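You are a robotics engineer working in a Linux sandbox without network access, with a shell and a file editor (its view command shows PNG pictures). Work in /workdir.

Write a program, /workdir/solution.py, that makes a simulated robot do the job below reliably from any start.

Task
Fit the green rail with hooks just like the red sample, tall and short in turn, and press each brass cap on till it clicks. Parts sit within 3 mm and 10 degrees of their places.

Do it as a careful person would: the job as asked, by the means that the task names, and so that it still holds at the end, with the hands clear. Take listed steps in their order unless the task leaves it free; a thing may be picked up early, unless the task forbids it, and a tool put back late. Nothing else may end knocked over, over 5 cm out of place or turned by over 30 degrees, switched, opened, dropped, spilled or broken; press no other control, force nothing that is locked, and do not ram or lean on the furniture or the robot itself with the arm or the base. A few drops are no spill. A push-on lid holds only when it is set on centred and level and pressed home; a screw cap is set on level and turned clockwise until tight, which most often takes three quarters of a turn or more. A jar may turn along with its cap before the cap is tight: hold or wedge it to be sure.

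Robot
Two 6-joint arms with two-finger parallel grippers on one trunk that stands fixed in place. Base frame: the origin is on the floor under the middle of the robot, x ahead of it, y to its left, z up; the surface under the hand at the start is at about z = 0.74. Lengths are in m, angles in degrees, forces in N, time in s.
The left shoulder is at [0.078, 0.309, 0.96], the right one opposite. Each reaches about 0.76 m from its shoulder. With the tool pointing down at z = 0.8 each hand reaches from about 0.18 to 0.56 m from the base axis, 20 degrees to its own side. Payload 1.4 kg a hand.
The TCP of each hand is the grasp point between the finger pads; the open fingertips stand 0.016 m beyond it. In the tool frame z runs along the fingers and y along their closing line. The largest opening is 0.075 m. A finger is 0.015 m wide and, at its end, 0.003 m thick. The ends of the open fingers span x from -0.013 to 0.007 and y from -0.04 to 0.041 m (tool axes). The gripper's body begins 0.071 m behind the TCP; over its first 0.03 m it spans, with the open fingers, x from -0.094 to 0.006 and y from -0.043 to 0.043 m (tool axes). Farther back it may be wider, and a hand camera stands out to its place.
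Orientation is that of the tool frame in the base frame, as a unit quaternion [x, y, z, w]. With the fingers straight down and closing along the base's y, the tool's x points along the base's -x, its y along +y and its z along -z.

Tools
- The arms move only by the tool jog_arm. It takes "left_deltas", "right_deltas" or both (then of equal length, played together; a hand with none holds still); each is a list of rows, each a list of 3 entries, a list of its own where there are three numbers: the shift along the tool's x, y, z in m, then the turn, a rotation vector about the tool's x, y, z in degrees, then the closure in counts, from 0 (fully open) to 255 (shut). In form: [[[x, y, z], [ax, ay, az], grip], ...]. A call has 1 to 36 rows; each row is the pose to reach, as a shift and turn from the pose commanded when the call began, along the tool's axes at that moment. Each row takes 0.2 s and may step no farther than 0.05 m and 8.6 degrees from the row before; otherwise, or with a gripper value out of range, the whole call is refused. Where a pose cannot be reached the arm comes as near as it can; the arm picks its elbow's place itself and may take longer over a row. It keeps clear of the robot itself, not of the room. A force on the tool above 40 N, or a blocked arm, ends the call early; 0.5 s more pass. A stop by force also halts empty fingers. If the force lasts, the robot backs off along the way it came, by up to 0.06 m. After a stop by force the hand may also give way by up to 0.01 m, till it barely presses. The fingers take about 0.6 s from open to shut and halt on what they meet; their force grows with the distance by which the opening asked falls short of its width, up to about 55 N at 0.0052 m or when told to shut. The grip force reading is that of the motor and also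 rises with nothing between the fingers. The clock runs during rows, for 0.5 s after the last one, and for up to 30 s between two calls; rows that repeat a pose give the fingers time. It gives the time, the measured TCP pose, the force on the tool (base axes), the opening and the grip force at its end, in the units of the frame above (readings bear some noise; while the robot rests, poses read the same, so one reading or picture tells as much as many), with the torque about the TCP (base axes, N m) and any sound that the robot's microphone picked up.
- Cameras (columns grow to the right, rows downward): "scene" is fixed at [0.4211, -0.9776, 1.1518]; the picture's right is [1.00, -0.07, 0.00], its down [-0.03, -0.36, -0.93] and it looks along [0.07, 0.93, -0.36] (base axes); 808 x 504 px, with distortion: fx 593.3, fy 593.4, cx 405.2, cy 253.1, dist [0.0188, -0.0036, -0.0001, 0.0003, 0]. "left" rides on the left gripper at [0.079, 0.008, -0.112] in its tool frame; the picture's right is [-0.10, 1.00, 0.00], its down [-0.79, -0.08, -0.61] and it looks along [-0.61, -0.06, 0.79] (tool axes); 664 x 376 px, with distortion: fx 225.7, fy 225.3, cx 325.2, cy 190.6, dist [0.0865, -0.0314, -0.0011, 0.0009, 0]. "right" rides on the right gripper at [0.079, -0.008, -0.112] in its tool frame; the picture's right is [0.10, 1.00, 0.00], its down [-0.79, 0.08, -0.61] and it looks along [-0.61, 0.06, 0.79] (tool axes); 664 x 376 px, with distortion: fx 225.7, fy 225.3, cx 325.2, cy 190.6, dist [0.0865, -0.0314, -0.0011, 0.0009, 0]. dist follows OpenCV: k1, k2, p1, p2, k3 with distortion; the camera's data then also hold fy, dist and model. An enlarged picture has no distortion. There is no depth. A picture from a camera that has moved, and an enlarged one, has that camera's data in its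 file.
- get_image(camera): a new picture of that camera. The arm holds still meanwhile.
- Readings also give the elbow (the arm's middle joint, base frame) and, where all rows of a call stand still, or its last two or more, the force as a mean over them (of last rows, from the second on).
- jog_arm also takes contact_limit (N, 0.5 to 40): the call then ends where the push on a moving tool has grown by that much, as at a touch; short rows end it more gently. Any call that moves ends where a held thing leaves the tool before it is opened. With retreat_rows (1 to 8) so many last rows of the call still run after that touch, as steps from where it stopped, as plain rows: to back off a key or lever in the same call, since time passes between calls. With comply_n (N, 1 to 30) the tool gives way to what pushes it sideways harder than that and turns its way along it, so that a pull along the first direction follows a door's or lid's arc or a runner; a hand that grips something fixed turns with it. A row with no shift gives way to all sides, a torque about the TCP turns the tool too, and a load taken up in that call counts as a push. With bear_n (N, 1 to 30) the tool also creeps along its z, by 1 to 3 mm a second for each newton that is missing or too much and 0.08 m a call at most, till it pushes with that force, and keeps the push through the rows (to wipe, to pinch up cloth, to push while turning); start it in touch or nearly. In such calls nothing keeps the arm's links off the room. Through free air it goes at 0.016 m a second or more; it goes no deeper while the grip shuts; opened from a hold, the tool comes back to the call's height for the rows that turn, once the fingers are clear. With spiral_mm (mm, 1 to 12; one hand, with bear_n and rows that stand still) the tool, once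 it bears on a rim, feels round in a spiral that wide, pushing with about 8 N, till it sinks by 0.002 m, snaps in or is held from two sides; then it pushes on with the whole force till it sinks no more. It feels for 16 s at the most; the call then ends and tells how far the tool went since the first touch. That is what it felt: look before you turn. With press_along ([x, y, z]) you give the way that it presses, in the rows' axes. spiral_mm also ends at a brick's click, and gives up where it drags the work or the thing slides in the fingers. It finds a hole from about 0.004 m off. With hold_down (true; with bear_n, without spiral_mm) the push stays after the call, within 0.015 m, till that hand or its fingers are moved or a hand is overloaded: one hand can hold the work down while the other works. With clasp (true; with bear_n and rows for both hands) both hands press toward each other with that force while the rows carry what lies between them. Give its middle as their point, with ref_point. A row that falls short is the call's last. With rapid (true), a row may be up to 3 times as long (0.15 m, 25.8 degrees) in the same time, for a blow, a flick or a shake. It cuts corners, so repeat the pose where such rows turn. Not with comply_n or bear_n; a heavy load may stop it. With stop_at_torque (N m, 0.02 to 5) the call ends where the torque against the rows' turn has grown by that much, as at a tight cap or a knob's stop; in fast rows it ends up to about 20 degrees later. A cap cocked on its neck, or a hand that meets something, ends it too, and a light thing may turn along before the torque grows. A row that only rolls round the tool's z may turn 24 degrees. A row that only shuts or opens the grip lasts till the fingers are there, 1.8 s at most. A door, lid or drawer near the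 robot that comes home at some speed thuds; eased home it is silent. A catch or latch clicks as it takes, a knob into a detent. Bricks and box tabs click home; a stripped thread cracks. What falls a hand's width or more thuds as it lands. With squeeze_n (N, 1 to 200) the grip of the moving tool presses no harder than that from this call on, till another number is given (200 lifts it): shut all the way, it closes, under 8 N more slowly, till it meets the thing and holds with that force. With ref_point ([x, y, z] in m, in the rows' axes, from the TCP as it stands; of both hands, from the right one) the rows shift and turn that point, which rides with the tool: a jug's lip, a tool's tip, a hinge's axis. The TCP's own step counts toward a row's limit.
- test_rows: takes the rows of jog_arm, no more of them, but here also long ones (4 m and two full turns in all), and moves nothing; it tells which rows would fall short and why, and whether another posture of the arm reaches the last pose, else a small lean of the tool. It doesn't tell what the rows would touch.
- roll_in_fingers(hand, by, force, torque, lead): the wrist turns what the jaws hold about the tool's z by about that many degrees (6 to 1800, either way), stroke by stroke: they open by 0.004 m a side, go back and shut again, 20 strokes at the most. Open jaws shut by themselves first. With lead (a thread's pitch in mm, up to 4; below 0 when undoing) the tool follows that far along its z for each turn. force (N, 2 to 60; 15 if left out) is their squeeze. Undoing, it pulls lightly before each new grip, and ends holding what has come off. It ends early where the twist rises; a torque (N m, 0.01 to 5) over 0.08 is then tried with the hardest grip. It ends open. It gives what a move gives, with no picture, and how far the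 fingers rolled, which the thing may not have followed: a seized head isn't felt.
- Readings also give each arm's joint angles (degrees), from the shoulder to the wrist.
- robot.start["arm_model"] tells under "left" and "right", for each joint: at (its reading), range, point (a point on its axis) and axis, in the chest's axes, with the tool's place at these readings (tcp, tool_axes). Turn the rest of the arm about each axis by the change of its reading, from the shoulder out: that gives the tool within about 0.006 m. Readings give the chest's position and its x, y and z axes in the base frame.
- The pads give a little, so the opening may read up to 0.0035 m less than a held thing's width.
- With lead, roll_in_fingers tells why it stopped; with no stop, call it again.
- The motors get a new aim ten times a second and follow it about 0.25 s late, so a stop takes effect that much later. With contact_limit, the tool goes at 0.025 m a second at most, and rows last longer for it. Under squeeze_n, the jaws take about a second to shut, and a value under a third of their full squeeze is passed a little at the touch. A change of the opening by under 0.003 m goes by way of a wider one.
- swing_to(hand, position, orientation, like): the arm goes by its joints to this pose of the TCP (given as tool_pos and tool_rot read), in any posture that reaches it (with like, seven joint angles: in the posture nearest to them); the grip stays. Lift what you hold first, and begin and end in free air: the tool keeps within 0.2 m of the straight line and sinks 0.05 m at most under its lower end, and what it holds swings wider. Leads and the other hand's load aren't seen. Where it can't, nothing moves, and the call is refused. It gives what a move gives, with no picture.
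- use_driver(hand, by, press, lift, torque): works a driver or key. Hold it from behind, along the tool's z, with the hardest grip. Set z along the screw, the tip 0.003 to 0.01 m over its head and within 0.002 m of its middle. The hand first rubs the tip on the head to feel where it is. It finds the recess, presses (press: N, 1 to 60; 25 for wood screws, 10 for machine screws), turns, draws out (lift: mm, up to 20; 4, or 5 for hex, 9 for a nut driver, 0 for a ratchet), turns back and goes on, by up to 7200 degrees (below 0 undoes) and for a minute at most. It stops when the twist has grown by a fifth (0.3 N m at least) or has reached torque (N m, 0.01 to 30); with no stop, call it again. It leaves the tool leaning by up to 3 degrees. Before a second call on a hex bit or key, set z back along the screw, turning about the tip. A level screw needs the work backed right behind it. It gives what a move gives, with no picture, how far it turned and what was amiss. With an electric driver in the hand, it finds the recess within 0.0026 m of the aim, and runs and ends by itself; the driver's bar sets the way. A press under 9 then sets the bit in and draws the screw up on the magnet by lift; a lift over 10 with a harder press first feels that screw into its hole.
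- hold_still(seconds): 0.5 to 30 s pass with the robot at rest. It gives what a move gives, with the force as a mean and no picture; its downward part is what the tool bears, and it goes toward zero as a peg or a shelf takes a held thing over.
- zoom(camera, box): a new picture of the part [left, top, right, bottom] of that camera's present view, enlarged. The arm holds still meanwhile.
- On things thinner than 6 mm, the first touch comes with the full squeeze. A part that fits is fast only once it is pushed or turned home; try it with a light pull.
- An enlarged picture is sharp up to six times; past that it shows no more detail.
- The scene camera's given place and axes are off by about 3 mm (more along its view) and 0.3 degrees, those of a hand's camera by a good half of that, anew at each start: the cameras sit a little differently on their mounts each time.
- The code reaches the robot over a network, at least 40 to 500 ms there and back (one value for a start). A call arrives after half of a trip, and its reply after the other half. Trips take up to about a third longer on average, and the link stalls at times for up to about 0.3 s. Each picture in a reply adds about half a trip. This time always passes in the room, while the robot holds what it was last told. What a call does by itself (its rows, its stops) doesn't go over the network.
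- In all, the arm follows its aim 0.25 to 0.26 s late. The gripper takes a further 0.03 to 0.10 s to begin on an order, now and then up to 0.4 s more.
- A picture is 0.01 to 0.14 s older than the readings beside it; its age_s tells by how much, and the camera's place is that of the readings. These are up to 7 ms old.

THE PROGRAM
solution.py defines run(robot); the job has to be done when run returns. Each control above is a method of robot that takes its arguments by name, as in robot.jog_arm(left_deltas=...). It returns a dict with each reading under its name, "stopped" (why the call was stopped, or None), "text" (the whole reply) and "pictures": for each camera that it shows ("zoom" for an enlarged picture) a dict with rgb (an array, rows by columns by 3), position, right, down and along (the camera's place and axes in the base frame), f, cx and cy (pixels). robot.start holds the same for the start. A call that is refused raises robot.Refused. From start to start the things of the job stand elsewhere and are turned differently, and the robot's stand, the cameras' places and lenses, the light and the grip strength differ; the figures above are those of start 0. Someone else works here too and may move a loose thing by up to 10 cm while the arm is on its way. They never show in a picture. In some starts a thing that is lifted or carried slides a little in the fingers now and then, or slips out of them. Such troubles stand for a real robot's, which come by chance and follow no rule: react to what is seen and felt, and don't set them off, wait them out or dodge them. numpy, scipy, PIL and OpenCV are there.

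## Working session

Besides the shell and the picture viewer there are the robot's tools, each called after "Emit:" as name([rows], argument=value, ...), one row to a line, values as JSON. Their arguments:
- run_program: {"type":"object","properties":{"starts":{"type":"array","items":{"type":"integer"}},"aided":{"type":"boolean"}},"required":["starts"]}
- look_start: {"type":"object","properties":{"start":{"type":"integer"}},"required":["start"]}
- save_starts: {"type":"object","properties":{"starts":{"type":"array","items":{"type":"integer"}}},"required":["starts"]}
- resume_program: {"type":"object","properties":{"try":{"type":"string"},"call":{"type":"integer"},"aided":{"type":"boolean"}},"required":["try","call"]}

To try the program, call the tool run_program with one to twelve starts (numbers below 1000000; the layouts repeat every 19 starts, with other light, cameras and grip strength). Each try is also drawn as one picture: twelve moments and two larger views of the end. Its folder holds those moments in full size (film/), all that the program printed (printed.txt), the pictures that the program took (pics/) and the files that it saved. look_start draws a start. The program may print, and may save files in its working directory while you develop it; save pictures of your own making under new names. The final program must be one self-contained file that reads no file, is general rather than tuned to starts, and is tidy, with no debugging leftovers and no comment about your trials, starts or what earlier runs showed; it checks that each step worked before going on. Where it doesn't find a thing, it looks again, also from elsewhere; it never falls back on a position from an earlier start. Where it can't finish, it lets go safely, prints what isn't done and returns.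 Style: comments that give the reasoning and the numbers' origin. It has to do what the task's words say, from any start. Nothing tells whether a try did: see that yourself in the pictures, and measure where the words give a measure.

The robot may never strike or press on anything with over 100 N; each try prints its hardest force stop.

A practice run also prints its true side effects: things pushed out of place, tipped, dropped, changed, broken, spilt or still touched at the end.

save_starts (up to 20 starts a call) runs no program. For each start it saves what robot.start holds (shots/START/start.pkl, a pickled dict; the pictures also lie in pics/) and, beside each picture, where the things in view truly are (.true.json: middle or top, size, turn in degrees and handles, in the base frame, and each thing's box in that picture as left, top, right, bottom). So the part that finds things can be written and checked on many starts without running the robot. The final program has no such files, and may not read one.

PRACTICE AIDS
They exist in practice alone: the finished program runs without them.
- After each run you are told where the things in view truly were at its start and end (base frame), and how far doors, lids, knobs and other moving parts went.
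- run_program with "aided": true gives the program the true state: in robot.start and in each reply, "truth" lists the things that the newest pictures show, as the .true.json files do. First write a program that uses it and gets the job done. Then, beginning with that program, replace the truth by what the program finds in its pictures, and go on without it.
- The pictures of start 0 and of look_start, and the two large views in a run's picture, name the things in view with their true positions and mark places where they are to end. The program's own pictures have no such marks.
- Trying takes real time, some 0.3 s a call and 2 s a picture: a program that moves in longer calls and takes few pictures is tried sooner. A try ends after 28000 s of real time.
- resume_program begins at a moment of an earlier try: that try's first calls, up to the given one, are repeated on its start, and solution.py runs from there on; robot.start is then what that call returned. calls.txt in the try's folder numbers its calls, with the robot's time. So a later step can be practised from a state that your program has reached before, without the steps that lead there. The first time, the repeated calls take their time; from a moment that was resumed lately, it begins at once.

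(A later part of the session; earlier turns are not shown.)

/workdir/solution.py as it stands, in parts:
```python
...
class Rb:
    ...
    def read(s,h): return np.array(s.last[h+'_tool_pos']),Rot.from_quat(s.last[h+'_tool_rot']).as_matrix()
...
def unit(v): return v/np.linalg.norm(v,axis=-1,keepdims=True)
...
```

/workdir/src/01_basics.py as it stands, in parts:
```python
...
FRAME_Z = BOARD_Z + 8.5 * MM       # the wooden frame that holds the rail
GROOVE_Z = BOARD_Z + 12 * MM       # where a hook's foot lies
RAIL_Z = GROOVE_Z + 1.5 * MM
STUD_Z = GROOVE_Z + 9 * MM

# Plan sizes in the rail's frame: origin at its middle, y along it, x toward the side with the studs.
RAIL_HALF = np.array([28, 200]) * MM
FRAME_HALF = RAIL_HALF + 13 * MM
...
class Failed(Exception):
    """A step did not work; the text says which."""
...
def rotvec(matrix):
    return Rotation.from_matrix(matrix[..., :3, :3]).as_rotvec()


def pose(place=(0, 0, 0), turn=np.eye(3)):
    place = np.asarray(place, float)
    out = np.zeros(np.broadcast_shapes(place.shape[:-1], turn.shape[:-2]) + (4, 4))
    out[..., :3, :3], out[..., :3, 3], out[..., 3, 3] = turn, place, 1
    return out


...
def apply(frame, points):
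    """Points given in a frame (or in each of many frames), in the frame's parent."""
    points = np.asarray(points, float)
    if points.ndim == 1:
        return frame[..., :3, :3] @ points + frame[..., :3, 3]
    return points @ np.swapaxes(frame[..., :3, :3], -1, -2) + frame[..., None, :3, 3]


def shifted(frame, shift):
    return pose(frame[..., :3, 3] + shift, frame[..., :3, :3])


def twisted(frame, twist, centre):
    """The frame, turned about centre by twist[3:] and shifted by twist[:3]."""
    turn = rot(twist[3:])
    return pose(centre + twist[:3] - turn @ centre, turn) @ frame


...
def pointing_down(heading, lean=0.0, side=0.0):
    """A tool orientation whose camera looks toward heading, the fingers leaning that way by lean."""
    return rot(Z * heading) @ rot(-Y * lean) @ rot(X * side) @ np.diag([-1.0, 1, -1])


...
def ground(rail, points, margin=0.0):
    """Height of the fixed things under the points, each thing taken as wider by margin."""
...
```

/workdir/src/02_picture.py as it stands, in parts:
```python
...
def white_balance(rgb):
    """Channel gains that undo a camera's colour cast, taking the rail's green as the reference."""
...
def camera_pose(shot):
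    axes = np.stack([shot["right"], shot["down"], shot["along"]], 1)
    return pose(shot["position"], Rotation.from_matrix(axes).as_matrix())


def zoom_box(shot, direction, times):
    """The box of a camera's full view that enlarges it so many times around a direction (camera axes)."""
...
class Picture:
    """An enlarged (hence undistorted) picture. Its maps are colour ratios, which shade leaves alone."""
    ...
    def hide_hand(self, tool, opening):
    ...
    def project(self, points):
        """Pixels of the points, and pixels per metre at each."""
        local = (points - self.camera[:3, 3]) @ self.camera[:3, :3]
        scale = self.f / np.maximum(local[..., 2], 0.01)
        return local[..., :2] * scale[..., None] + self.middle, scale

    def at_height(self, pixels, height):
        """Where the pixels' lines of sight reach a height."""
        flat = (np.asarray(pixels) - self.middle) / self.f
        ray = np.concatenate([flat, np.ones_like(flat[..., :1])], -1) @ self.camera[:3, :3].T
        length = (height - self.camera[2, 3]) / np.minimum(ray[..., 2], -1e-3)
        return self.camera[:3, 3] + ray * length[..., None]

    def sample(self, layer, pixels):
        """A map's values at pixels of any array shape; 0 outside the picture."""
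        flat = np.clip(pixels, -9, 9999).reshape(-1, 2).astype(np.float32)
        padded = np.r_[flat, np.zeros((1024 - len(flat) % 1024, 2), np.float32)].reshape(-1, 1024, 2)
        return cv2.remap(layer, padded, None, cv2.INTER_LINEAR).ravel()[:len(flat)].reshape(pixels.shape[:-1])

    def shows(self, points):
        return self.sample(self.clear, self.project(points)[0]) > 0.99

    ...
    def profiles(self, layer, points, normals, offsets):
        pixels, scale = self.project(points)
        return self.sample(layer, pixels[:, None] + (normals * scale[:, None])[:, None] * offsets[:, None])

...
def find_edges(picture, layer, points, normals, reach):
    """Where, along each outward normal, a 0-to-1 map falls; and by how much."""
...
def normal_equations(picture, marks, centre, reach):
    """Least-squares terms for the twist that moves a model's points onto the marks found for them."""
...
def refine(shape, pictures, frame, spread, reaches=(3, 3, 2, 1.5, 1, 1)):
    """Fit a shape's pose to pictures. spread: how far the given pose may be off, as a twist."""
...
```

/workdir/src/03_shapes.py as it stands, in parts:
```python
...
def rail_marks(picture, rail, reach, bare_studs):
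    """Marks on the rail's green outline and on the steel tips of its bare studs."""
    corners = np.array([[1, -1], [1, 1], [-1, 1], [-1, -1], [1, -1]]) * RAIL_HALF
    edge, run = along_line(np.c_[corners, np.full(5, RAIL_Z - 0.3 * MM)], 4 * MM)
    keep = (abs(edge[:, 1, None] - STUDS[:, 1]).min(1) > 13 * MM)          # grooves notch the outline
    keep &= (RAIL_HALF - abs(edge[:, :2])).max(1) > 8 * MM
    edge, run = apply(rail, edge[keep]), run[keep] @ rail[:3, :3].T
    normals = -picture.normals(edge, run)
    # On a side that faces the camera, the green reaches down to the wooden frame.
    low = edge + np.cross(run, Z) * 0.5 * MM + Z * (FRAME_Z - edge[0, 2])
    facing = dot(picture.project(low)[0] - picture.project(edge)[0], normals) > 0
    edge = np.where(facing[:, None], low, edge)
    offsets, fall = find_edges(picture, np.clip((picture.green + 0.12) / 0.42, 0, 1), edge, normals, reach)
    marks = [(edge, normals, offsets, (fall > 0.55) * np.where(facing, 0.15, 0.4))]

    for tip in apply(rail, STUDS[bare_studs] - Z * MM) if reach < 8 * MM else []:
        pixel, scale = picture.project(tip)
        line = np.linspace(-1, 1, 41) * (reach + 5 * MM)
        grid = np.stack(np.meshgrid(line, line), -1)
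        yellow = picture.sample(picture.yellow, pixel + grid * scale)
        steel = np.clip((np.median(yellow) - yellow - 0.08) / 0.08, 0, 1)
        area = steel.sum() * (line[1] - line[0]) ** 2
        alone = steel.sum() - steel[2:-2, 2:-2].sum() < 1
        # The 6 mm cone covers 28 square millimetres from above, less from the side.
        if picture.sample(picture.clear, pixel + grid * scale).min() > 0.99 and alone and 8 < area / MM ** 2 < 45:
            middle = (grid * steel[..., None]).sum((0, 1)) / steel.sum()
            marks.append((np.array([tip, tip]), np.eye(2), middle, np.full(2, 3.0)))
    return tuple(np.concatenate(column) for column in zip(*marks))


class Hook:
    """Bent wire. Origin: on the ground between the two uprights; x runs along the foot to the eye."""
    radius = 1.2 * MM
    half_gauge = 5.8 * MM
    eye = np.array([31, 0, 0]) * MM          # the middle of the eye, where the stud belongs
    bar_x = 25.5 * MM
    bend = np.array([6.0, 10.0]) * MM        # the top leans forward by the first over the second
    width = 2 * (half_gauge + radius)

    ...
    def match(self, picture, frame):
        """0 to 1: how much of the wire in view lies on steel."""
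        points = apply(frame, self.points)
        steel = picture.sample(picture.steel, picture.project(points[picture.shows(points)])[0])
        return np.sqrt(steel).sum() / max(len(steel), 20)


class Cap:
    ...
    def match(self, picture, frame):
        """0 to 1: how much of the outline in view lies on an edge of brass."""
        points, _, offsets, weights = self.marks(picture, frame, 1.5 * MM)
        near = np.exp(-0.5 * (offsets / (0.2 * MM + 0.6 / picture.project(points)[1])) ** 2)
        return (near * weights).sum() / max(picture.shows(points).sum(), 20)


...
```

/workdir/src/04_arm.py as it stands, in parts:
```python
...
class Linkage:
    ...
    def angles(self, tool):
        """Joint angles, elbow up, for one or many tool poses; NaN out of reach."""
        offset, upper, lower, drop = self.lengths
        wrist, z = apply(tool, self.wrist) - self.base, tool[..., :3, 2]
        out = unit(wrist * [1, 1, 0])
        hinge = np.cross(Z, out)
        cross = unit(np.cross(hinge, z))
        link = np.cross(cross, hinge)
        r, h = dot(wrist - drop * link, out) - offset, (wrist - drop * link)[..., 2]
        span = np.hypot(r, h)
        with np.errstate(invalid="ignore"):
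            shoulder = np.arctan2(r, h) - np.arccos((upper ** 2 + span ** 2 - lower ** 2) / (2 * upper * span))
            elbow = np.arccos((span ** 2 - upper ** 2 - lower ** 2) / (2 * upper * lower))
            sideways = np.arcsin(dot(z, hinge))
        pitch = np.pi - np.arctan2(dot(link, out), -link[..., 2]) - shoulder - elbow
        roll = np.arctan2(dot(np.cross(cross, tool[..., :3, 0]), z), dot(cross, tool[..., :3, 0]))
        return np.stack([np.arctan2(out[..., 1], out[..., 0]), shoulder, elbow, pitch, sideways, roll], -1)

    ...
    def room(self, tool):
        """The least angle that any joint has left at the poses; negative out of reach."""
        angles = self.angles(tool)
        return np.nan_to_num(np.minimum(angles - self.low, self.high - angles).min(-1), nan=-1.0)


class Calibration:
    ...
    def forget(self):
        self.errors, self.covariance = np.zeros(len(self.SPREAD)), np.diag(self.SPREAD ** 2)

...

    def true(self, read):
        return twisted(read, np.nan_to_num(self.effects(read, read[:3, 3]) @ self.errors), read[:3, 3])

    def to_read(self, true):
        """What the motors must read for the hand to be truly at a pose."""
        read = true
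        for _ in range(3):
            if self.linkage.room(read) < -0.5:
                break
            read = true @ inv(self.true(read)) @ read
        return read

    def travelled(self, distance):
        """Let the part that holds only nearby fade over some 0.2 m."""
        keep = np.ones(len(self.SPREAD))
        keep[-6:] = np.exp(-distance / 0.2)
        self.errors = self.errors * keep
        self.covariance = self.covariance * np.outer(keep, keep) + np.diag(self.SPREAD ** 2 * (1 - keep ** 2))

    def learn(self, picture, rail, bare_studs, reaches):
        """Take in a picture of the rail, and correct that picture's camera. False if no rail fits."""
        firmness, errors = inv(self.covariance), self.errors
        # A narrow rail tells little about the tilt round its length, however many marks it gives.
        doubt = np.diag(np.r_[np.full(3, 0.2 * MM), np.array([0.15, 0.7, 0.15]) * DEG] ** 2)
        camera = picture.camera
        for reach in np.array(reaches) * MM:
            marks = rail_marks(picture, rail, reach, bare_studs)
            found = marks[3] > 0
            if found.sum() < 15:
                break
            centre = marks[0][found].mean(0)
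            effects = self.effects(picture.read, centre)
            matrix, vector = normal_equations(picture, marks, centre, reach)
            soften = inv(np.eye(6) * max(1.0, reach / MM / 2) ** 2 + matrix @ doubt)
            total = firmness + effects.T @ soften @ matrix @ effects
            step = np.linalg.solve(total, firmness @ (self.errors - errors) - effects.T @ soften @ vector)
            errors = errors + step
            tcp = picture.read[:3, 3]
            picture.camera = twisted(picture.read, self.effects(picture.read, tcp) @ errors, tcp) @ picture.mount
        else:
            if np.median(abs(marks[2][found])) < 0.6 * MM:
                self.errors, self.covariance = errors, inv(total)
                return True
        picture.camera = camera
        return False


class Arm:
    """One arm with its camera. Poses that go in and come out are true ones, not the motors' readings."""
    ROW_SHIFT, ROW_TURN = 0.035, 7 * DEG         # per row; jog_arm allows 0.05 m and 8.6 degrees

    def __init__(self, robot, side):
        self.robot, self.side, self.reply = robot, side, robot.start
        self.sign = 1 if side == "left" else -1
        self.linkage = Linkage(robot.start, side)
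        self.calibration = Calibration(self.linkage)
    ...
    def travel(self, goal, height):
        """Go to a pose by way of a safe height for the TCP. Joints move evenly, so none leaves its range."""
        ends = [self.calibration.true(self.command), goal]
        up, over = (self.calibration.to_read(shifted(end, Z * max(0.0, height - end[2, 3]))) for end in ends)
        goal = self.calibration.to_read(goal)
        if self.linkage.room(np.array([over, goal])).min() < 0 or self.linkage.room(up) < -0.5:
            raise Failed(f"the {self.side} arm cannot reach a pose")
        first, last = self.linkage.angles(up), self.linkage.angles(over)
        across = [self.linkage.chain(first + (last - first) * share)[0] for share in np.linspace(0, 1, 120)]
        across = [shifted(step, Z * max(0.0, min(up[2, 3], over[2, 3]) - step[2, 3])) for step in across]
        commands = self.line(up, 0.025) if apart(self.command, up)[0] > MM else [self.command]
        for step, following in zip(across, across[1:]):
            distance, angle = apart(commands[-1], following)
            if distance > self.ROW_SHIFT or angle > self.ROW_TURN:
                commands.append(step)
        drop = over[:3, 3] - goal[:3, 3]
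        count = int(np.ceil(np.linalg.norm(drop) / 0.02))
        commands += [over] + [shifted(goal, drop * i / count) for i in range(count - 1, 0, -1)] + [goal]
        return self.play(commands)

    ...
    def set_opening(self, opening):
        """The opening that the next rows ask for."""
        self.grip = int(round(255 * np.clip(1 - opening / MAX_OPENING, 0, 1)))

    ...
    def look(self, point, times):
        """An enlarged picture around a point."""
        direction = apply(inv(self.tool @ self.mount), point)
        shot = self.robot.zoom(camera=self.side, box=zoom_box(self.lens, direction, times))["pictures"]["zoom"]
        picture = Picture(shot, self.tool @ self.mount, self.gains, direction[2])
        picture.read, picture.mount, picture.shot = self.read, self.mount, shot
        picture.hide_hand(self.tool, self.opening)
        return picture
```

View /workdir/pics/m.png

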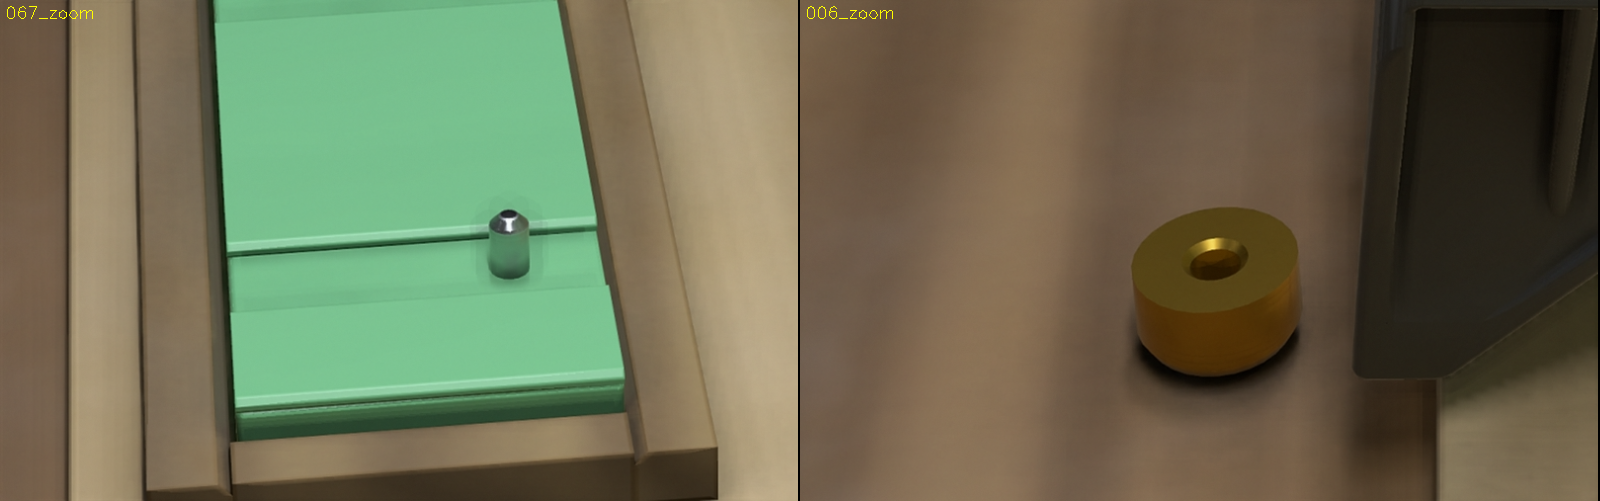

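```bash
cd /workdir; cat > ed.py <<'E'
def rep(f,a,b,n=1):
    import glob
    f=glob.glob('/workdir/src/'+f+'*')[0]; s=open(f).read(); assert s.count(a)>=1,('missing',f,a); assert n==0 or s.count(a)==n,('many',s.count(a),a); open(f,'w').write(s.replace(a,b))
def between(f,a,b,new):
    import glob
    f=glob.glob('/workdir/src/'+f+'*')[0]; s=open(f).read(); assert s.count(a)==1,(s.count(a),a); i=s.index(a); j=s.index(b,i+len(a)) if b else len(s); open(f,'w').write(s[:i]+new+s[j:])
E
python3 - <<'E'
from ed import *
rep('01',"GROOVE_Z = BOARD_Z + 12 * MM ","GROOVE_Z = BOARD_Z + 11 * MM ")
rep('01',"GROOVE_Z + 1.5 * MM","GROOVE_Z + 2.5 * MM"); rep('01',"GROOVE_Z + 9 * MM","GROOVE_Z + 10 * MM")
rep('01',"np.array([28, 200])","np.array([28.7, 200.2])")
rep('03',"np.full(5, RAIL_Z - 0.3 * MM)","np.full(5, RAIL_Z)")
rep('03',"edge + np.cross(run, Z) * 0.5 * MM + Z * (FRAME_Z - edge[0, 2])","edge + Z * (FRAME_Z - RAIL_Z)")
rep('03',"class Hook:",'''class Fingertips:
    """The ends of the open fingers as their own camera sees them: they show how it sits on its mount."""
    centre = Z * TIP_Z

    def __init__(self, opening):
        rows = []                            # a point on the outline, the outline's run, and the way out
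        for side in (-1, 1):
            rows += [([x * MM, side * opening / 2, TIP_Z], X, -side * Y) for x in range(-4, 4)]
            rows += [([5.6 * MM, side * (opening / 2 + y * MM), TIP_Z - 0.6 * MM], Y, X) for y in (0.7, 1.1, 1.5, 1.9)]
        self.points, self.runs, self.outward = (np.array(column) for column in zip(*rows))

    def marks(self, picture, tool, reach):
        points = apply(tool, self.points)
        normals = picture.normals(points, self.runs @ tool[:3, :3].T)
        outward = picture.project(apply(tool, self.points + self.outward * MM))[0] - picture.project(points)[0]
        normals *= np.sign(dot(normals, outward))[:, None]
        dark = 1 - np.exp(picture.light - np.percentile(picture.light, 80))
        offsets, fall = find_edges(picture, dark, points, normals, reach)
        return points, normals, offsets, np.clip((fall - 0.15) / 0.2, 0, 1)


class Hook:''')
rep('04',"if np.median(abs(marks[2][found])) < 0.6 * MM:","if np.median(abs(marks[2][found])) < 0.6 * MM + 0.7 / picture.scale:")
rep('04','''        picture.hide_hand(self.tool, self.opening)
        return picture
''','''        picture.hide_hand(self.tool, self.opening)
        return picture

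    def measure_mount(self):
        """How far the camera is off its given place, from where it sees the fingertips; None if unclear."""
        tips, tool = Fingertips(self.opening), self.tool
        picture = self.look(apply(tool, tips.centre), 4)
        picture.clear[:] = 1
        seen = refine(tips, [picture], tool, np.r_[np.full(3, 3 * MM), np.full(3, 1e-5)], (6, 6, 4, 3, 2, 1, 1))
        _, _, offsets, weights = tips.marks(picture, seen, MM)
        return apply(inv(seen), tool[:3, 3]) if np.mean(weights * (abs(offsets) < 0.4 * MM)) > 0.75 else None
''')
E
cat > src/05_finding.py <<'E'
# ---------------------------------------------------------------- finding things

# The ways in which a part can rest on a flat surface, as turns from the way it stands on the rail.
HOOK_RESTS = {"upright": np.eye(3), "back": rot(-Y * 90 * DEG), "left side": rot(X * 90 * DEG),
              "right side": rot(-X * 90 * DEG)}
RESTS = {CAP: {"upright": np.eye(3), "rim": rot(Y * 90 * DEG), "dome": rot(Y * 180 * DEG)},
         TALL: {**HOOK_RESTS, "ends": rot(Y * 122 * DEG)}, SHORT: {**HOOK_RESTS, "ends": rot(Y * 139 * DEG)}}

# How far a pose may be off before a fit (x, y, z, then the turns about them).
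RESTING = np.r_[10 * MM, 10 * MM, 1.0 * MM, 0.5 * DEG, 0.5 * DEG, 20 * DEG]
LEANING = np.r_[10 * MM, 10 * MM, 4 * MM, np.full(3, 20 * DEG)]
SEEN_BEFORE = np.r_[np.full(3, 1.5 * MM), np.full(3, 0.5 * DEG)]


def find_rail(picture):
    """The rail's pose from the green patch of its size, or None."""
    outlines, _ = cv2.findContours((picture.green > 0.22).astype(np.uint8), cv2.RETR_LIST, cv2.CHAIN_APPROX_NONE)
    for outline in sorted(outlines, key=cv2.contourArea, reverse=True)[:12]:
        plan = picture.at_height(outline[:, 0], RAIL_Z - 2 * MM)[:, :2].astype(np.float32)
        middle, (a, b), angle = cv2.minAreaRect(plan)
        if 0.365 < max(a, b) < 0.45 and 0.045 < min(a, b) < 0.08 and cv2.contourArea(plan) > 0.65 * a * b:
            heading = (angle + (90 if a > b else 0) + 90) % 180 - 90
            return pose([*middle, 0], rot(Z * heading * DEG))
    return None


class Part:
    def __init__(self, shape, frame, rest, pictures):
        self.shape, self.pose, self.pictures = shape, frame, pictures
        self.rest = rest                     # a key of RESTS, or "leaning"

    @property
    def centre(self):
        return apply(self.pose, self.shape.centre)

    @property
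    def points(self):
        return apply(self.pose, self.shape.points)


def set_on(picture, shape, turns, pixel, level):
    """Poses with the given turns that touch a level surface and have their middle at a pixel."""
    lowest = ((shape.points - shape.centre) @ np.swapaxes(turns, -1, -2))[..., 2].min(-1) - shape.radius
    return pose(picture.at_height(pixel, level - lowest) - turns @ shape.centre, turns)


def levels_at(picture, rail, pixel):
    """The surfaces that a thing at a pixel may stand on: more than one near the board's edge."""
    near = picture.at_height(pixel, BOARD_Z + 5 * MM) + np.array([0 * X, X, -X, Y, -Y]) * 0.02
    return [level for level in np.unique(ground(rail, near)) if level not in (FRAME_Z, STAND_Z)] or [TABLE_Z]


def hook_guesses(picture, rail, steel, box, leaning):
    """The likeliest few poses of a hook within a box of the steel map, by trying them all coarsely."""
    pixel = box[:2] + box[2:] / 2
    scale = picture.project(picture.at_height(pixel, BOARD_Z + 0.01))[1]
    wide = cv2.GaussianBlur(np.sqrt(steel), (0, 0), 1.3 * MM * scale)
    span = np.maximum(box[2:] / 2 - 18 * MM * scale, 0) + (8 if leaning else 12) * MM * scale
    shifts = np.array(list(product(*(np.arange(-s, s, max(2 * MM * scale, s / 12)) for s in span))))
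    pixel = np.average(np.argwhere(steel)[:, ::-1], axis=0, weights=steel[steel > 0])
    levels, guesses = levels_at(picture, rail, pixel), []
    for shape in (TALL, SHORT):
        if leaning:
            groups = {"leaning": Rotation.random(2500, random_state=0).as_matrix()}
        else:
            groups = {name: rot(np.outer(np.arange(0, 360, 8) * DEG, Z)) @ turn for name, turn in RESTS[shape].items()}
        for rest, turns in groups.items():
            pixels = picture.project(apply(set_on(picture, shape, turns, pixel, levels[0]), shape.points[::3]))[0]
            pixels = pixels.astype(np.float32)
            # Points that fall together in the picture share one vote.
            votes = 1 / (np.linalg.norm(pixels[:, None] - pixels[:, :, None], axis=3) < 2.4 * MM * scale).sum(2)
            scores = np.array([dot(picture.sample(wide, pixels + shift) - 0.22, votes) for shift in shifts])
            for i in np.argsort(-scores.max(0))[:6 if leaning else 1]:
                guesses.append((scores[:, i].max(), shape, rest, turns[i], pixel + shifts[scores[:, i].argmax()]))
    guesses.sort(key=lambda guess: -guess[0])
    return [(shape, rest, set_on(picture, shape, turn, at, level))
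            for _, shape, rest, turn, at in guesses[:10 if leaning else 4] for level in levels]


def cap_guesses(picture, rail, pixel, leaning):
    headings = rot(np.outer(np.arange(0, 360, 60) * DEG, Z))
    if leaning:
        turns = [("leaning", heading @ rot(Y * tilt * DEG)) for heading in headings for tilt in (40, 140)]
    else:
        turns = [(rest, RESTS[CAP][rest]) for rest in ("upright", "dome")]
        turns += [("rim", heading @ RESTS[CAP]["rim"]) for heading in headings]
    return [(CAP, rest, set_on(picture, CAP, turn, pixel, level))
            for rest, turn in turns for level in levels_at(picture, rail, pixel)]


def hole_evidence(picture, frame):
    """-0.5 to 0.5: whether a cap's hole shows its sharp rim where this pose has it; 0 if it faces away."""
    if unit(frame[:3, 3] - picture.camera[:3, 3]) @ frame[:3, 2] < 0.3:
        return 0.0
    points = apply(frame, CAP.circle * (CAP.hole_radius - 0.5 * MM))
    normals = picture.normals(points, np.cross(Z, CAP.circle) @ frame[:3, :3].T)
    count = int(0.9 * MM * picture.scale) + 2
    light = picture.profiles(picture.light, points, normals, np.arange(-count, count + 1) / picture.scale)
    sharpness = np.median(abs(np.diff(light, 2, axis=1)).max(1))
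    return np.clip((sharpness - 0.03) / 0.05, 0, 1) - 0.5


def evidence(picture, shape, frame, free):
    """How well a pose explains a picture, about 1 at best. free: the pixels that no other part takes."""
    if shape is CAP:
        return shape.match(picture, frame) + 0.4 * hole_evidence(picture, frame)
    scale = picture.project(apply(frame, shape.centre))[1]
    steel = picture.steel[shape.cover(picture, frame, 0.0) & free & (picture.clear > 0)]
    # A short hook shows about 280 square millimetres of wire.
    return (np.sqrt(steel) - 0.4).sum() / scale ** 2 / (0.6 * 280 * MM ** 2)


def best_fit(guesses, pictures, free, rail):
    """Fit the guesses to the newest picture (the first); earlier ones help to choose among the best."""
    fits = []
    for shape, rest, frame in guesses:
        frame = refine(shape, pictures[:1], frame, LEANING if rest == "leaning" else RESTING, (5, 4, 3, 2, 1.5, 1, 1))
        points = apply(frame, shape.points)
        gap = abs((points[:, 2] - shape.radius - ground(rail, points, -2 * MM)).min())
        # Parts neither float nor sink, and most stand upright.
        doubt = max(gap - 3 * MM, 0) / (40 * MM) + {"upright": 0.0, "leaning": 0.07}.get(rest, 0.03)
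        fits.append([evidence(pictures[0], shape, frame, free), doubt, Part(shape, frame, rest, pictures)])
    fits = sorted(fits, key=lambda fit: fit[1] - fit[0])[:6]
    for fit in fits:
        shape, frame = fit[2].shape, fit[2].pose
        earlier = [evidence(old, shape, refine(shape, [old], frame, SEEN_BEFORE), True) for old in pictures[1:]]
        fit[0] = np.average([fit[0]] + earlier, weights=[picture.scale for picture in pictures])
    score, doubt, part = max(fits, key=lambda fit: fit[0] - fit[1])
    return score - doubt, part


class Table:
    """What is known of the parts: those still loose, and those on the rail."""

    def __init__(self, rail):
        self.rail, self.loose, self.fitted = rail, [], []

    def obstacles(self, but=None):
        return [part for part in self.loose + self.fitted if part is not but]

    def in_play(self, place):
        """Whether a loose part may be there: on the table, and not at the sample."""
        return place[0] > STAND_X and abs(place[1]) < 0.85 and apply(inv(self.rail), place)[0] < SAMPLE_X

    def observe(self, picture):
        """Bring the list of loose parts up to date for all that a picture shows well."""
        free = np.ones(picture.clear.shape, bool)
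        for part in self.fitted:
            if picture.shows(part.points).any():
                free &= ~part.shape.cover(picture, part.pose, 2.5 * MM)
        studs = np.ones(free.shape, np.uint8)
        for pixel, scale in zip(*picture.project(apply(self.rail, STUDS - Z * 2 * MM))):
            cv2.circle(studs, (int(pixel[0]), int(pixel[1])), int(5 * MM * scale), 0, -1)
        found = self.find_caps(picture, free)
        found += self.find_hooks(picture, free & (studs > 0))
        for old in list(self.loose):
            again = any((new.shape is CAP) == (old.shape is CAP) and np.linalg.norm(new.centre - old.centre) < 0.015
                        for new in found)
            if again or (self.well_seen(picture, old.points, 0.97) and not self.trace_of(picture, old)):
                self.loose.remove(old)
        self.loose += found

    @staticmethod
    def well_seen(picture, points, share):
        """In view, from no flatter than 17 degrees, and with the wire over two pixels wide."""
        sight = points.mean(0) - picture.camera[:3, 3]
        sharp = picture.f / np.linalg.norm(sight) > 0.9 / MM
        return sharp and unit(sight)[2] < -0.3 and picture.shows(points).mean() >= share

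    @staticmethod
    def trace_of(picture, part):
        """Whether its metal, or brass that hides it, is still where it was."""
        layer = picture.brass if part.shape is CAP else np.maximum(picture.steel, picture.brass)
        return layer[part.shape.cover(picture, part.pose, MM)].mean() > (0.45 if part.shape is CAP else 0.3)

    def identify(self, picture, free, place, is_cap, guesses):
        """The part that best explains a patch. guesses(leaning) gives the poses to start from."""
        known = [part for part in self.loose if (part.shape is CAP) == is_cap
                 and np.linalg.norm(np.cross(part.centre - place, unit(place - picture.camera[:3, 3]))) < 0.02]
        known.sort(key=lambda part: np.linalg.norm(part.centre - place))
        starts = [(part.shape, part.rest, part.pose) for part in known] + guesses(False)
        # If it has moved, the earlier pictures mislead: then the new one must do alone.
        for earlier in [part.pictures[:2] for part in known[:1] if part.pictures] + [[]]:
            score, part = best_fit(starts, [picture] + earlier, free, self.rail)
            if part.shape.match(picture, part.pose) < (0.8 if is_cap else 0.9) or part.rest != "upright":
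                other = best_fit(guesses(True), [picture] + earlier, free, self.rail)
                part = other[1] if other[0] > score else part
            if part.shape.match(picture, part.pose) > (0.3 if is_cap else 0.62):
                return part
        return None

    def find_caps(self, picture, free):
        mask = ((picture.brass > 0.45) & free & (picture.clear > 0)).astype(np.uint8)
        cv2.drawContours(mask, cv2.findContours(mask, cv2.RETR_EXTERNAL, cv2.CHAIN_APPROX_NONE)[0], -1, 1, -1)
        found = []
        for _ in range(12):
            depth = cv2.distanceTransform(np.pad(mask, 1), cv2.DIST_L2, 5)[1:-1, 1:-1]
            _, radius, _, pixel = cv2.minMaxLoc(depth)
            if radius < 4:
                break
            place = picture.at_height(pixel, BOARD_Z + 4 * MM)
            cv2.circle(mask, pixel, int(radius * 1.2), 0, -1)
            # The thickest place of a cap's patch is 7 to 11 mm from its edge, less if a highlight cuts in.
            if radius < 4.5 * MM * picture.project(place)[1] or not self.in_play(place):
                continue
            if not self.well_seen(picture, place + CAP.points - CAP.centre, 0.8):
                continue
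            part = self.identify(picture, free, place, True, lambda leaning: cap_guesses(picture, self.rail, pixel, leaning))
            if part and all(np.linalg.norm(part.centre - other.centre) > 12 * MM for other in found):
                found.append(part)
                cover = CAP.cover(picture, part.pose, 0.7 * MM)
                mask[cover], free[cover] = 0, False
        return found

    def find_hooks(self, picture, free):
        found, left = [], free.copy()
        gap = np.ones((int(5 * MM * picture.scale) + 1,) * 2, np.uint8)     # joins a hook's pieces
        for _ in range(10):
            steel = picture.steel * left
            strong = cv2.medianBlur(((steel > 0.6) & (picture.colour < 0.3)).astype(np.uint8), 3)
            count, labels, boxes, middles = cv2.connectedComponentsWithStats(cv2.dilate(strong, gap))
            places = picture.at_height(np.nan_to_num(middles), BOARD_Z + 6 * MM)
            areas = np.bincount(labels[strong > 0], minlength=count) / picture.project(places)[1] ** 2
            areas *= [self.in_play(place) and self.well_seen(picture, place[None], 0.0) for place in places]
            best = areas.argmax()
            if areas[best] < 50 * MM ** 2:
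                break
            patch = cv2.dilate((labels == best).astype(np.uint8), gap, iterations=14) * steel
            part = self.identify(picture, free, places[best], False,
                                 lambda leaning: hook_guesses(picture, self.rail, patch, boxes[best, :4], leaning))
            cover = part.shape.cover(picture, part.pose, 1.2 * MM) if part else None
            if part and self.well_seen(picture, part.points, 0.8) and evidence(picture, part.shape, part.pose, free) > 0.3:
                found.append(part)
                free, left = free & ~cover, left & ~cover
            else:
                left &= labels != best
        return found


E
cat > src/07_job.py <<'E'
# ---------------------------------------------------------------- the job

CRUISE_Z = 0.875                             # TCP height at which an empty hand clears a tall hook on the rail
SIGHT = np.array([-np.sin(17 * DEG), 0, np.cos(17 * DEG)])    # middle of the view that the fingers leave free


def viewpoints(arm, point, distance, headings, leans=(-10, 0, 10, 20, 30, 40), sides=(0,)):
    """Reachable poses from which the arm's camera has a point in its free view. Angles in degrees,
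    the headings counted from the way that the arm stretches toward the point."""
    out = np.arctan2(*(point - arm.linkage.base)[1::-1])
    turns = np.array([rot(Z * out) @ rot(-Y * lean * DEG) @ rot(X * side * DEG) @ pointing_down(heading * DEG)
                      for heading, lean, side in product(headings, leans, sides)])
    tools = pose(point - turns @ (arm.mount[:3, 3] + SIGHT * distance), turns)
    lowest = apply(tools, [arm.mount[:3, 3], [-0.094, 0, -0.05], [0, 0, 0]])[..., 2].min(1)
    in_front = apply(tools, arm.mount[:3, 3])[:, 0] > STAND_X + 0.02
    return tools[(arm.linkage.room(tools) > 14 * DEG) & (lowest > 0.845) & in_front]


class Job:
    def __init__(self, robot):
        self.robot = robot
        self.arms = [Arm(robot, "left"), Arm(robot, "right")]
        self.rail = self.table = None
        self.busy = None
        self.bare = list(range(5))

    def park(self, arm):
        """Fold the arm away on its own side."""
        heading = arm.sign * 35 * DEG
        place = arm.linkage.base * [1, 1, 0] + rot(Z * heading) @ [0.26, 0, 0.97]
        arm.set_opening(MAX_OPENING)
        arm.travel(pose(place, pointing_down(heading)), 0.93)

    def use(self, arm):
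        """Only one arm is over the table at a time."""
        if self.busy not in (None, arm):
            self.park(self.busy)
        self.busy = arm

    def locate_rail(self):
        shot = self.robot.zoom(camera="scene", box=zoom_box(self.robot.start["pictures"]["scene"], Z, 1.1))["pictures"]["zoom"]
        rail = find_rail(Picture(shot, camera_pose(shot), np.ones(3, np.float32), 1.0))
        for y, arm in product((0.05, 0.25), self.arms):
            if rail is None:
                point = np.array([0.47, arm.sign * y, RAIL_Z])
                self.use(arm)
                arm.travel(viewpoints(arm, point, 0.38, [arm.sign * 25], (15, 25, 35))[0], CRUISE_Z)
                rail = find_rail(arm.look(point, 1.1))
        if rail is None:
            raise Failed("the green rail is not to be seen")
        self.rail, self.table = rail, Table(rail)

    def calibrate(self, arm):
        """Look at the rail from postures that differ as much as possible."""
        self.use(arm)
        middle = apply(self.rail, [0, arm.sign * 0.06, RAIL_Z])
        square = (rotvec(self.rail)[2] - np.arctan2(*(middle - arm.linkage.base)[1::-1])) / DEG
        first = viewpoints(arm, middle, 0.36, [square], (15, 25, 35, 45))[0]
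        offsets = []
        for shift in (0.06, 0.03, 0.0):
            arm.travel(twisted(first, np.r_[0, 0, 0, first[:3, 1] * -shift * 3], first[:3, 3]), CRUISE_Z)
            offsets.append(arm.measure_mount())
        log("mount", arm.side, [None if o is None else (o * 1000).round(2) for o in offsets])
        offsets = [offset for offset in offsets if offset is not None]
        if offsets:
            arm.mount = shifted(arm.mount, np.median(offsets, axis=0))
        arm.gains = white_balance(arm.look(middle, 3).shot["rgb"])
        views = [(first, middle)]
        choices = [(tool, point) for point in apply(self.rail, STUDS) for distance in (0.24, 0.31)
                   for tool in viewpoints(arm, point, distance, (-90, -45, 0, 45, 90), sides=(-25, 0, 25))]
        postures = arm.linkage.angles(np.array([first] + [tool for tool, _ in choices])) * [2, 1, 1, 1, 2, 0.7]
        gaps = np.linalg.norm(postures[1:] - postures[0], axis=1)
        for _ in range(8):
            views.append(choices[gaps.argmax()])
            gaps = np.minimum(gaps, np.linalg.norm(postures[1:] - postures[1 + gaps.argmax()], axis=1))
        pictures = []
        for tool, point in views:
            arm.travel(tool, CRUISE_Z)
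            pictures.append(arm.look(point, 1.5 if pictures else 1.2))
            ok = arm.calibration.learn(pictures[-1], self.rail, self.bare, (40, 40, 25, 12, 6, 3, 2, 2))
            log("cal", ok)
        # Early views were matched from far off. Start afresh with each picture already nearly in place.
        rough = arm.calibration.errors
        arm.calibration.forget()
        good = 0
        for picture in pictures:
            arm.calibration.travelled(0.3)
            good += arm.calibration.learn(picture, self.rail, self.bare, (6, 3, 2, 2), rough)
        log("calibrated", good, arm.calibration.errors / arm.calibration.SPREAD)
        if good < 5:
            raise Failed(f"the {arm.side} arm could not be calibrated on the rail")

    def survey(self, arm, xs=(0.35, 0.5, 0.65), ys=(0.12, 0.38), heading=0):
        self.use(arm)
        for i, y in enumerate(ys):
            for x in xs[::-1 if i % 2 else 1]:
                point = np.array([x, arm.sign * y, BOARD_Z])
                square = -np.arctan2(*(point - arm.linkage.base)[1::-1]) / DEG
                tools = viewpoints(arm, point, 0.3, [square + heading], (15, 5, 25, -5, 35, 45))
                if len(tools):
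                    arm.travel(tools[0], CRUISE_Z)
                    self.table.observe(arm.look(point, 1.9))


E
python3 - <<'E'
from ed import *
between('04',"    def learn(","class Arm:",'''    def learn(self, picture, rail, bare_studs, reaches, guess=None):
        """Take in a picture of the rail, and correct that picture's camera. False if no rail fits."""
        firmness, errors = inv(self.covariance), self.errors if guess is None else guess
        # A narrow rail tells little about the tilt round its length, however many marks it gives.
        doubt = np.diag(np.r_[np.full(3, 0.2 * MM), np.array([0.15, 0.7, 0.15]) * DEG] ** 2)
        fits = False
        for reach in np.array(reaches) * MM:
            picture.camera = self.true(picture.read, errors) @ picture.mount
            marks = rail_marks(picture, rail, reach, bare_studs)
            found = marks[3] > 0
            if found.sum() < 15:
                break
            centre = marks[0][found].mean(0)
            effects = self.effects(picture.read, centre)
            matrix, vector = normal_equations(picture, marks, centre, reach)
            soften = inv(np.eye(6) * max(1.0, reach / MM / 2) ** 2 + matrix @ doubt)
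            total = firmness + effects.T @ soften @ matrix @ effects
            errors = errors + np.linalg.solve(total, firmness @ (self.errors - errors) - effects.T @ soften @ vector)
        else:
            fits = bool(np.median(abs(marks[2][found])) < 0.6 * MM + 0.7 / picture.scale)
        if fits:
            self.errors, self.covariance = errors, inv(total)
        picture.camera = self.true(picture.read) @ picture.mount
        return fits


''')
rep('04','''    def true(self, read):
        return twisted(read, np.nan_to_num(self.effects(read, read[:3, 3]) @ self.errors), read[:3, 3])''','''    def true(self, read, errors=None):
        twist = self.effects(read, read[:3, 3]) @ (self.errors if errors is None else errors)
        return twisted(read, twist, read[:3, 3])''')
rep('04','''        with np.errstate(invalid="ignore"):
            shoulder = np.arctan2(r, h) - np.arccos((upper ** 2 + span ** 2 - lower ** 2) / (2 * upper * span))
            elbow = np.arccos((span ** 2 - upper ** 2 - lower ** 2) / (2 * upper * lower))
            sideways = np.arcsin(dot(z, hinge))
''','''        elbow = np.arccos(np.clip((r ** 2 + h ** 2 - upper ** 2 - lower ** 2) / (2 * upper * lower), -1, 1))
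        shoulder = np.arctan2(r, h) - np.arctan2(lower * np.sin(elbow), upper + lower * np.cos(elbow))
        sideways = np.arcsin(np.clip(dot(z, hinge), -1, 1))
''')
rep('04',"        span = np.hypot(r, h)\n","")
rep('04',"poses; NaN out of reach.","poses. Out of reach, the elbow is straight.")
rep('04',"np.nan_to_num(np.minimum(angles - self.low, self.high - angles).min(-1), nan=-1.0)","np.minimum(angles - self.low, self.high - angles).min(-1)")
rep('04','''            if self.linkage.room(read) < -0.5:
                break
''',"")
rep('04'," or self.linkage.room(up) < -0.5:",":")
E
cat > exp/debug.py <<'E'
import pickle,time,traceback
np.set_printoptions(linewidth=200,suppress=True,precision=2)
_f=open('dbg.txt','w'); _S=dict(n=0,t=0,pics=[],truth=None,k=0)
def log(*a): print(f"[{_S['n']} {_S['t']:.0f}s]",*a,file=_f,flush=True)
class Spy:
    def __init__(s,r): s.r=r; s.start=r.start; s.Refused=r.Refused
    def __getattr__(s,name):
        def f(**k):
            r=getattr(s.r,name)(**k); _S['n']+=1; _S['t']=r.get('time_s',_S['t'])
            if name in('zoom','get_image'): _S['k']+=1; _S['truth']=r.get('truth')
            odd=[l for l in r['text'].split('\n') if name=='jog_arm' and not l.startswith(('time_s','left_','right_','chest','left joints allow','right joints allow'))]
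            if odd or r['stopped']: log('  !!',r['stopped'],[o for o in odd if not r['stopped'] or r['stopped'] not in o])
            return r
        return f
_look=Arm.look
def _look2(s,*a,**k):
    p=_look(s,*a,**k); p.k=_S['k']; p.truth=_S['truth']; p.info=dict(k=p.k,n=_S['n'],side=s.side,gains=s.gains,opening=s.opening,truth=p.truth,scale=p.scale,read=p.read,mount=p.mount,draw=[]); _S['pics'].append(p); return p
Arm.look=_look2
_obs=Table.observe
def _obs2(s,p,*a,**k):
    p.info['before']=[(q.shape.name,q.pose,q.rest,[x.k for x in q.pictures]) for q in s.loose]; p.info['fitted']=[(q.shape.name,q.pose) for q in s.fitted]; p.info['rail']=s.rail
    t=time.process_time(); r=_obs(s,p,*a,**k); new=[q for q in s.loose if q.pictures and q.pictures[0] is p]
    p.info['draw']+=[(q.shape.name,q.pose) for q in new]
    log(f'  pic{p.k} {time.process_time()-t:.1f}s',len(s.loose),'|',' ; '.join(f"{q.shape.name[:5]} {q.rest} {(q.centre*1000).round().astype(int)} {q.shape.match(p,q.pose):.2f}" for q in new)); return r
Table.observe=_obs2
def _save(): pickle.dump([dict(p.info,camera=p.camera) for p in _S['pics']],open('pics.pkl','wb')); log('cpu',time.process_time())
_run=run
def run(robot):
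    try: _run(Spy(robot))
    except Exception: log(traceback.format_exc()); raise
    finally: _save()
E
cat > exp/e4.py <<'E'
def run(robot):
    job=Job(robot)
    for a in job.arms: job.park(a)
    job.locate_rail(); log(job.rail[:3,3]*1000,rotvec(job.rail)/DEG)
    for a in job.arms: job.calibrate(a); job.survey(a)
    for q in job.table.loose: log('MAP',q.shape.name,q.rest,q.centre*1000)
    for c in sorted([q.centre for q in job.table.loose],key=lambda c:c[1]):
        a=job.arms[0 if c[1]>0 else 1]; job.use(a)
        for hd in (-35,35):
            T=viewpoints(a,c,0.235,[hd],(15,5,25,-5,35))
            if len(T): a.travel(T[0],CRUISE_Z); job.table.observe(a.look(c,3.6))
            else: log('no view',c)
    for q in job.table.loose: log('MAP',q.shape.name,q.rest,q.centre*1000)
E
cat src/0*.py exp/e4.py exp/debug.py > solution.py
```

```text
(no output)
```

Emit:
run_program(starts=[18], aided=true)

```text
start 18: the program ran to its end; ended at 248 s after 131 calls; force stops 0; side effects: none; picture: runs/007_start18/film.png
truly, at the start (base frame, m): tall wire hook middle [0.357, 0.29, 0.747], turned -70.0 degrees; short wire hook middle [0.394, -0.362, 0.766], turned 92.0 degrees; tall wire hook middle [0.369, -0.32, 0.757], turned 177.0 degrees; short wire hook middle [0.575, 0.31, 0.766], turned 38.0 degrees; tall wire hook middle [0.566, 0.04, 0.777], turned -131.0 degrees; brass dome cap middle [0.566, -0.135, 0.759], turned 175.0 degrees; brass dome cap middle [0.47, 0.3, 0.759], turned 149.0 degrees; brass dome cap middle [0.516, -0.344, 0.759], turned -168.0 degrees; brass dome cap middle [0.646, -0.154, 0.759], turned -177.0 degrees; brass dome cap middle [0.355, -0.299, 0.747], turned -42.0 degrees; green rail middle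 [0.453, -0.05, 0.763], turned -90.0 degrees; hook rail job board middle [0.671, -0.05, 0.786], turned -90.0 degrees
truly, at the end (base frame, m): tall wire hook middle [0.357, 0.29, 0.747], turned -70.0 degrees; short wire hook middle [0.394, -0.362, 0.766], turned 92.0 degrees; tall wire hook middle [0.369, -0.32, 0.757], turned 177.0 degrees; short wire hook middle [0.575, 0.31, 0.766], turned 38.0 degrees; tall wire hook middle [0.566, 0.04, 0.777], turned -131.0 degrees; brass dome cap middle [0.566, -0.135, 0.759], turned 175.0 degrees; brass dome cap middle [0.47, 0.3, 0.759], turned 149.0 degrees; brass dome cap middle [0.516, -0.344, 0.759], turned -168.0 degrees; brass dome cap middle [0.646, -0.154, 0.759], turned -177.0 degrees; brass dome cap middle [0.355, -0.299, 0.747], turned -42.0 degrees; green rail middle [0.453, -0.05, 0.763], turned -90.0 degrees; hook rail job board middle [0.671, -0.05, 0.786], turned -90.0 degrees
```

```bash
cd /workdir; d=$(ls -d runs/* | tail -1); grep -v 'cal True' $d/dbg.txt | cut -c1-230
```

```text
[8 18s] [450.97 -41.03   0.  ] [ 0.    0.   -2.66]
[15 29s] mount left [array([-1.16,  0.32,  1.15]), array([-1.15,  0.32,  1.14]), array([-1.15,  0.32,  1.14])]
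[37 72s] calibrated 9 [-4.24  0.55 -0.44  1.26  1.23  0.68  1.08  0.28  1.39  0.71  2.8   2.27  0.32 -0.36  0.1   0.47 -0.5  -0.94  0.07 -0.83  0.09 -0.14 -0.16 -0.18  0.04  0.11]
[39 75s]   pic17 1.4s 2 | cap upright [484 305 758] 0.86 ; tall  right side [374 289 747] 0.99
[41 78s]   pic18 1.0s 6 | cap upright [ 558 -130  758] 0.74 ; cap upright [ 634 -151  759] 0.68 ; short upright [591 307 760] 0.97 ; tall  upright [560  49 768] 0.72
[43 81s]   pic19 1.1s 5 | 
[45 85s]   pic20 0.6s 5 | short upright [589 311 760] 0.99
[47 88s]   pic21 0.2s 5 | cap upright [484 310 758] 0.86 ; short upright [590 311 759] 0.94
[49 90s]   pic22 0.9s 5 | cap upright [486 309 757] 0.90 ; tall  right side [373 291 747] 0.94
[56 99s] mount right [array([ 2.13, -1.99, -3.41]), array([ 2.13, -1.99, -3.41]), array([ 2.12, -1.99, -3.41])]
[78 146s] calibrated 9 [-2.64  0.04  0.59 -0.16 -0.54 -0.46  1.35  0.42  0.81  1.07 -0.93  3.    0.55  0.13 -0.13  0.26  0.18 -1.51 -1.04  0.31  0.56 -0.14 -0.14 -0.17 -0.35 -0.19]
[80 150s]   pic36 0.9s 8 | cap dome [ 342 -284  746] 0.58 ; cap upright [ 502 -337  758] 0.89 ; tall  leaning [ 363 -297  759] 0.96
[82 153s]   pic37 0.2s 9 | cap upright [ 560 -130  758] 0.88 ; cap upright [ 637 -153  758] 0.81 ; tall  upright [560  49 768] 0.97
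[84 155s]   pic38 0.7s 9 | cap upright [ 560 -131  757] 0.92 ; cap upright [ 638 -153  757] 0.85
[86 158s]   pic39 0.0s 9 | 
[88 161s]   pic40 0.2s 9 | cap upright [ 501 -337  758] 0.94 ; cap upright [ 638 -155  757] 0.83 ; cap upright [ 560 -131  757] 0.97
[90 163s]   pic41 1.9s 10 | cap upright [ 503 -338  757] 0.78 ; cap dome [ 342 -286  746] 0.69 ; tall  leaning [ 365 -300  756] 0.98 ; short upright [ 386 -350  760] 0.90
[90 163s] MAP short hook upright [590.3  311.14 759.42]
[90 163s] MAP cap upright [485.83 309.05 757.21]
[90 163s] MAP tall hook right side [373.47 291.44 747.18]
[90 163s] MAP tall hook upright [560.33  48.58 768.07]
[90 163s] MAP cap upright [ 638.16 -154.62  756.72]
[90 163s] MAP cap upright [ 559.72 -131.07  757.32]
[90 163s] MAP cap upright [ 502.77 -338.05  757.42]
[90 163s] MAP cap dome [ 342.18 -286.37  745.8 ]
[90 163s] MAP tall hook leaning [ 364.64 -300.01  755.98]
[90 163s] MAP short hook upright [ 385.62 -349.98  759.95]
[92 167s]   pic42 0.9s 10 | short upright [ 385 -349  760] 0.97
[94 172s]   pic43 1.3s 10 | cap dome [ 341 -284  745] 0.83 ; tall  leaning [ 364 -298  756] 1.00 ; short upright [ 384 -348  761] 1.00
[96 176s]   pic44 0.1s 10 | cap upright [ 501 -337  757] 0.98
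[98 180s]   pic45 0.1s 10 | cap upright [ 501 -335  757] 0.99
[100 183s]   pic46 1.2s 10 | cap upright [ 343 -284  747] 0.85 ; tall  leaning [ 362 -298  759] 0.95 ; short upright [ 385 -349  761] 0.94
[102 188s]   pic47 1.4s 10 | cap dome [ 342 -285  745] 0.79 ; tall  leaning [ 364 -299  757] 1.00 ; short upright [ 385 -349  761] 0.98
[104 192s]   pic48 1.1s 10 | cap upright [ 344 -285  747] 0.87 ; tall  leaning [ 361 -298  760] 0.98
[106 197s]   pic49 1.3s 10 | cap upright [ 344 -283  747] 0.92 ; tall  leaning [ 363 -298  757] 1.00
[108 201s]   pic50 0.1s 10 | cap upright [ 638 -151  755] 0.93
[110 205s]   pic51 0.2s 10 | cap upright [ 639 -151  754] 0.99 ; cap upright [ 559 -129  757] 0.98
[112 208s]   pic52 0.1s 10 | cap upright [ 561 -131  756] 0.97
[114 212s]   pic53 0.2s 10 | cap upright [ 560 -129  755] 0.98 ; cap upright [ 640 -151  753] 0.98
[117 221s]   pic54 0.8s 10 | tall  upright [560  53 769] 0.79
[119 225s]   pic55 0.2s 10 | tall  upright [560  51 768] 0.92
[121 228s]   pic56 1.2s 10 | cap upright [487 309 757] 0.94 ; tall  right side [374 291 748] 0.99
[123 233s]   pic57 1.2s 10 | tall  right side [374 292 749] 1.00
[125 237s]   pic58 0.2s 10 | cap upright [484 309 757] 0.96
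[127 241s]   pic59 0.1s 10 | cap upright [484 311 757] 0.98
[129 244s]   pic60 0.2s 10 | short upright [590 310 759] 1.00
[131 248s]   pic61 0.2s 10 | short upright [591 311 759] 1.00
[131 248s] MAP cap upright [ 501.11 -335.31  756.56]
[131 248s] MAP short hook upright [ 385.28 -348.71  760.62]
[131 248s] MAP cap upright [ 343.55 -283.5   746.84]
[131 248s] MAP tall hook leaning [ 363.12 -298.41  757.11]
[131 248s] MAP cap upright [ 560.01 -128.98  755.39]
[131 248s] MAP cap upright [ 639.74 -151.31  753.4 ]
[131 248s] MAP tall hook upright [559.93  51.25 768.49]
[131 248s] MAP tall hook right side [373.54 291.66 748.66]
[131 248s] MAP cap upright [484.15 310.57 756.87]
[131 248s] MAP short hook upright [590.98 311.38 759.08]
[131 248s] cpu 24.613045643
```

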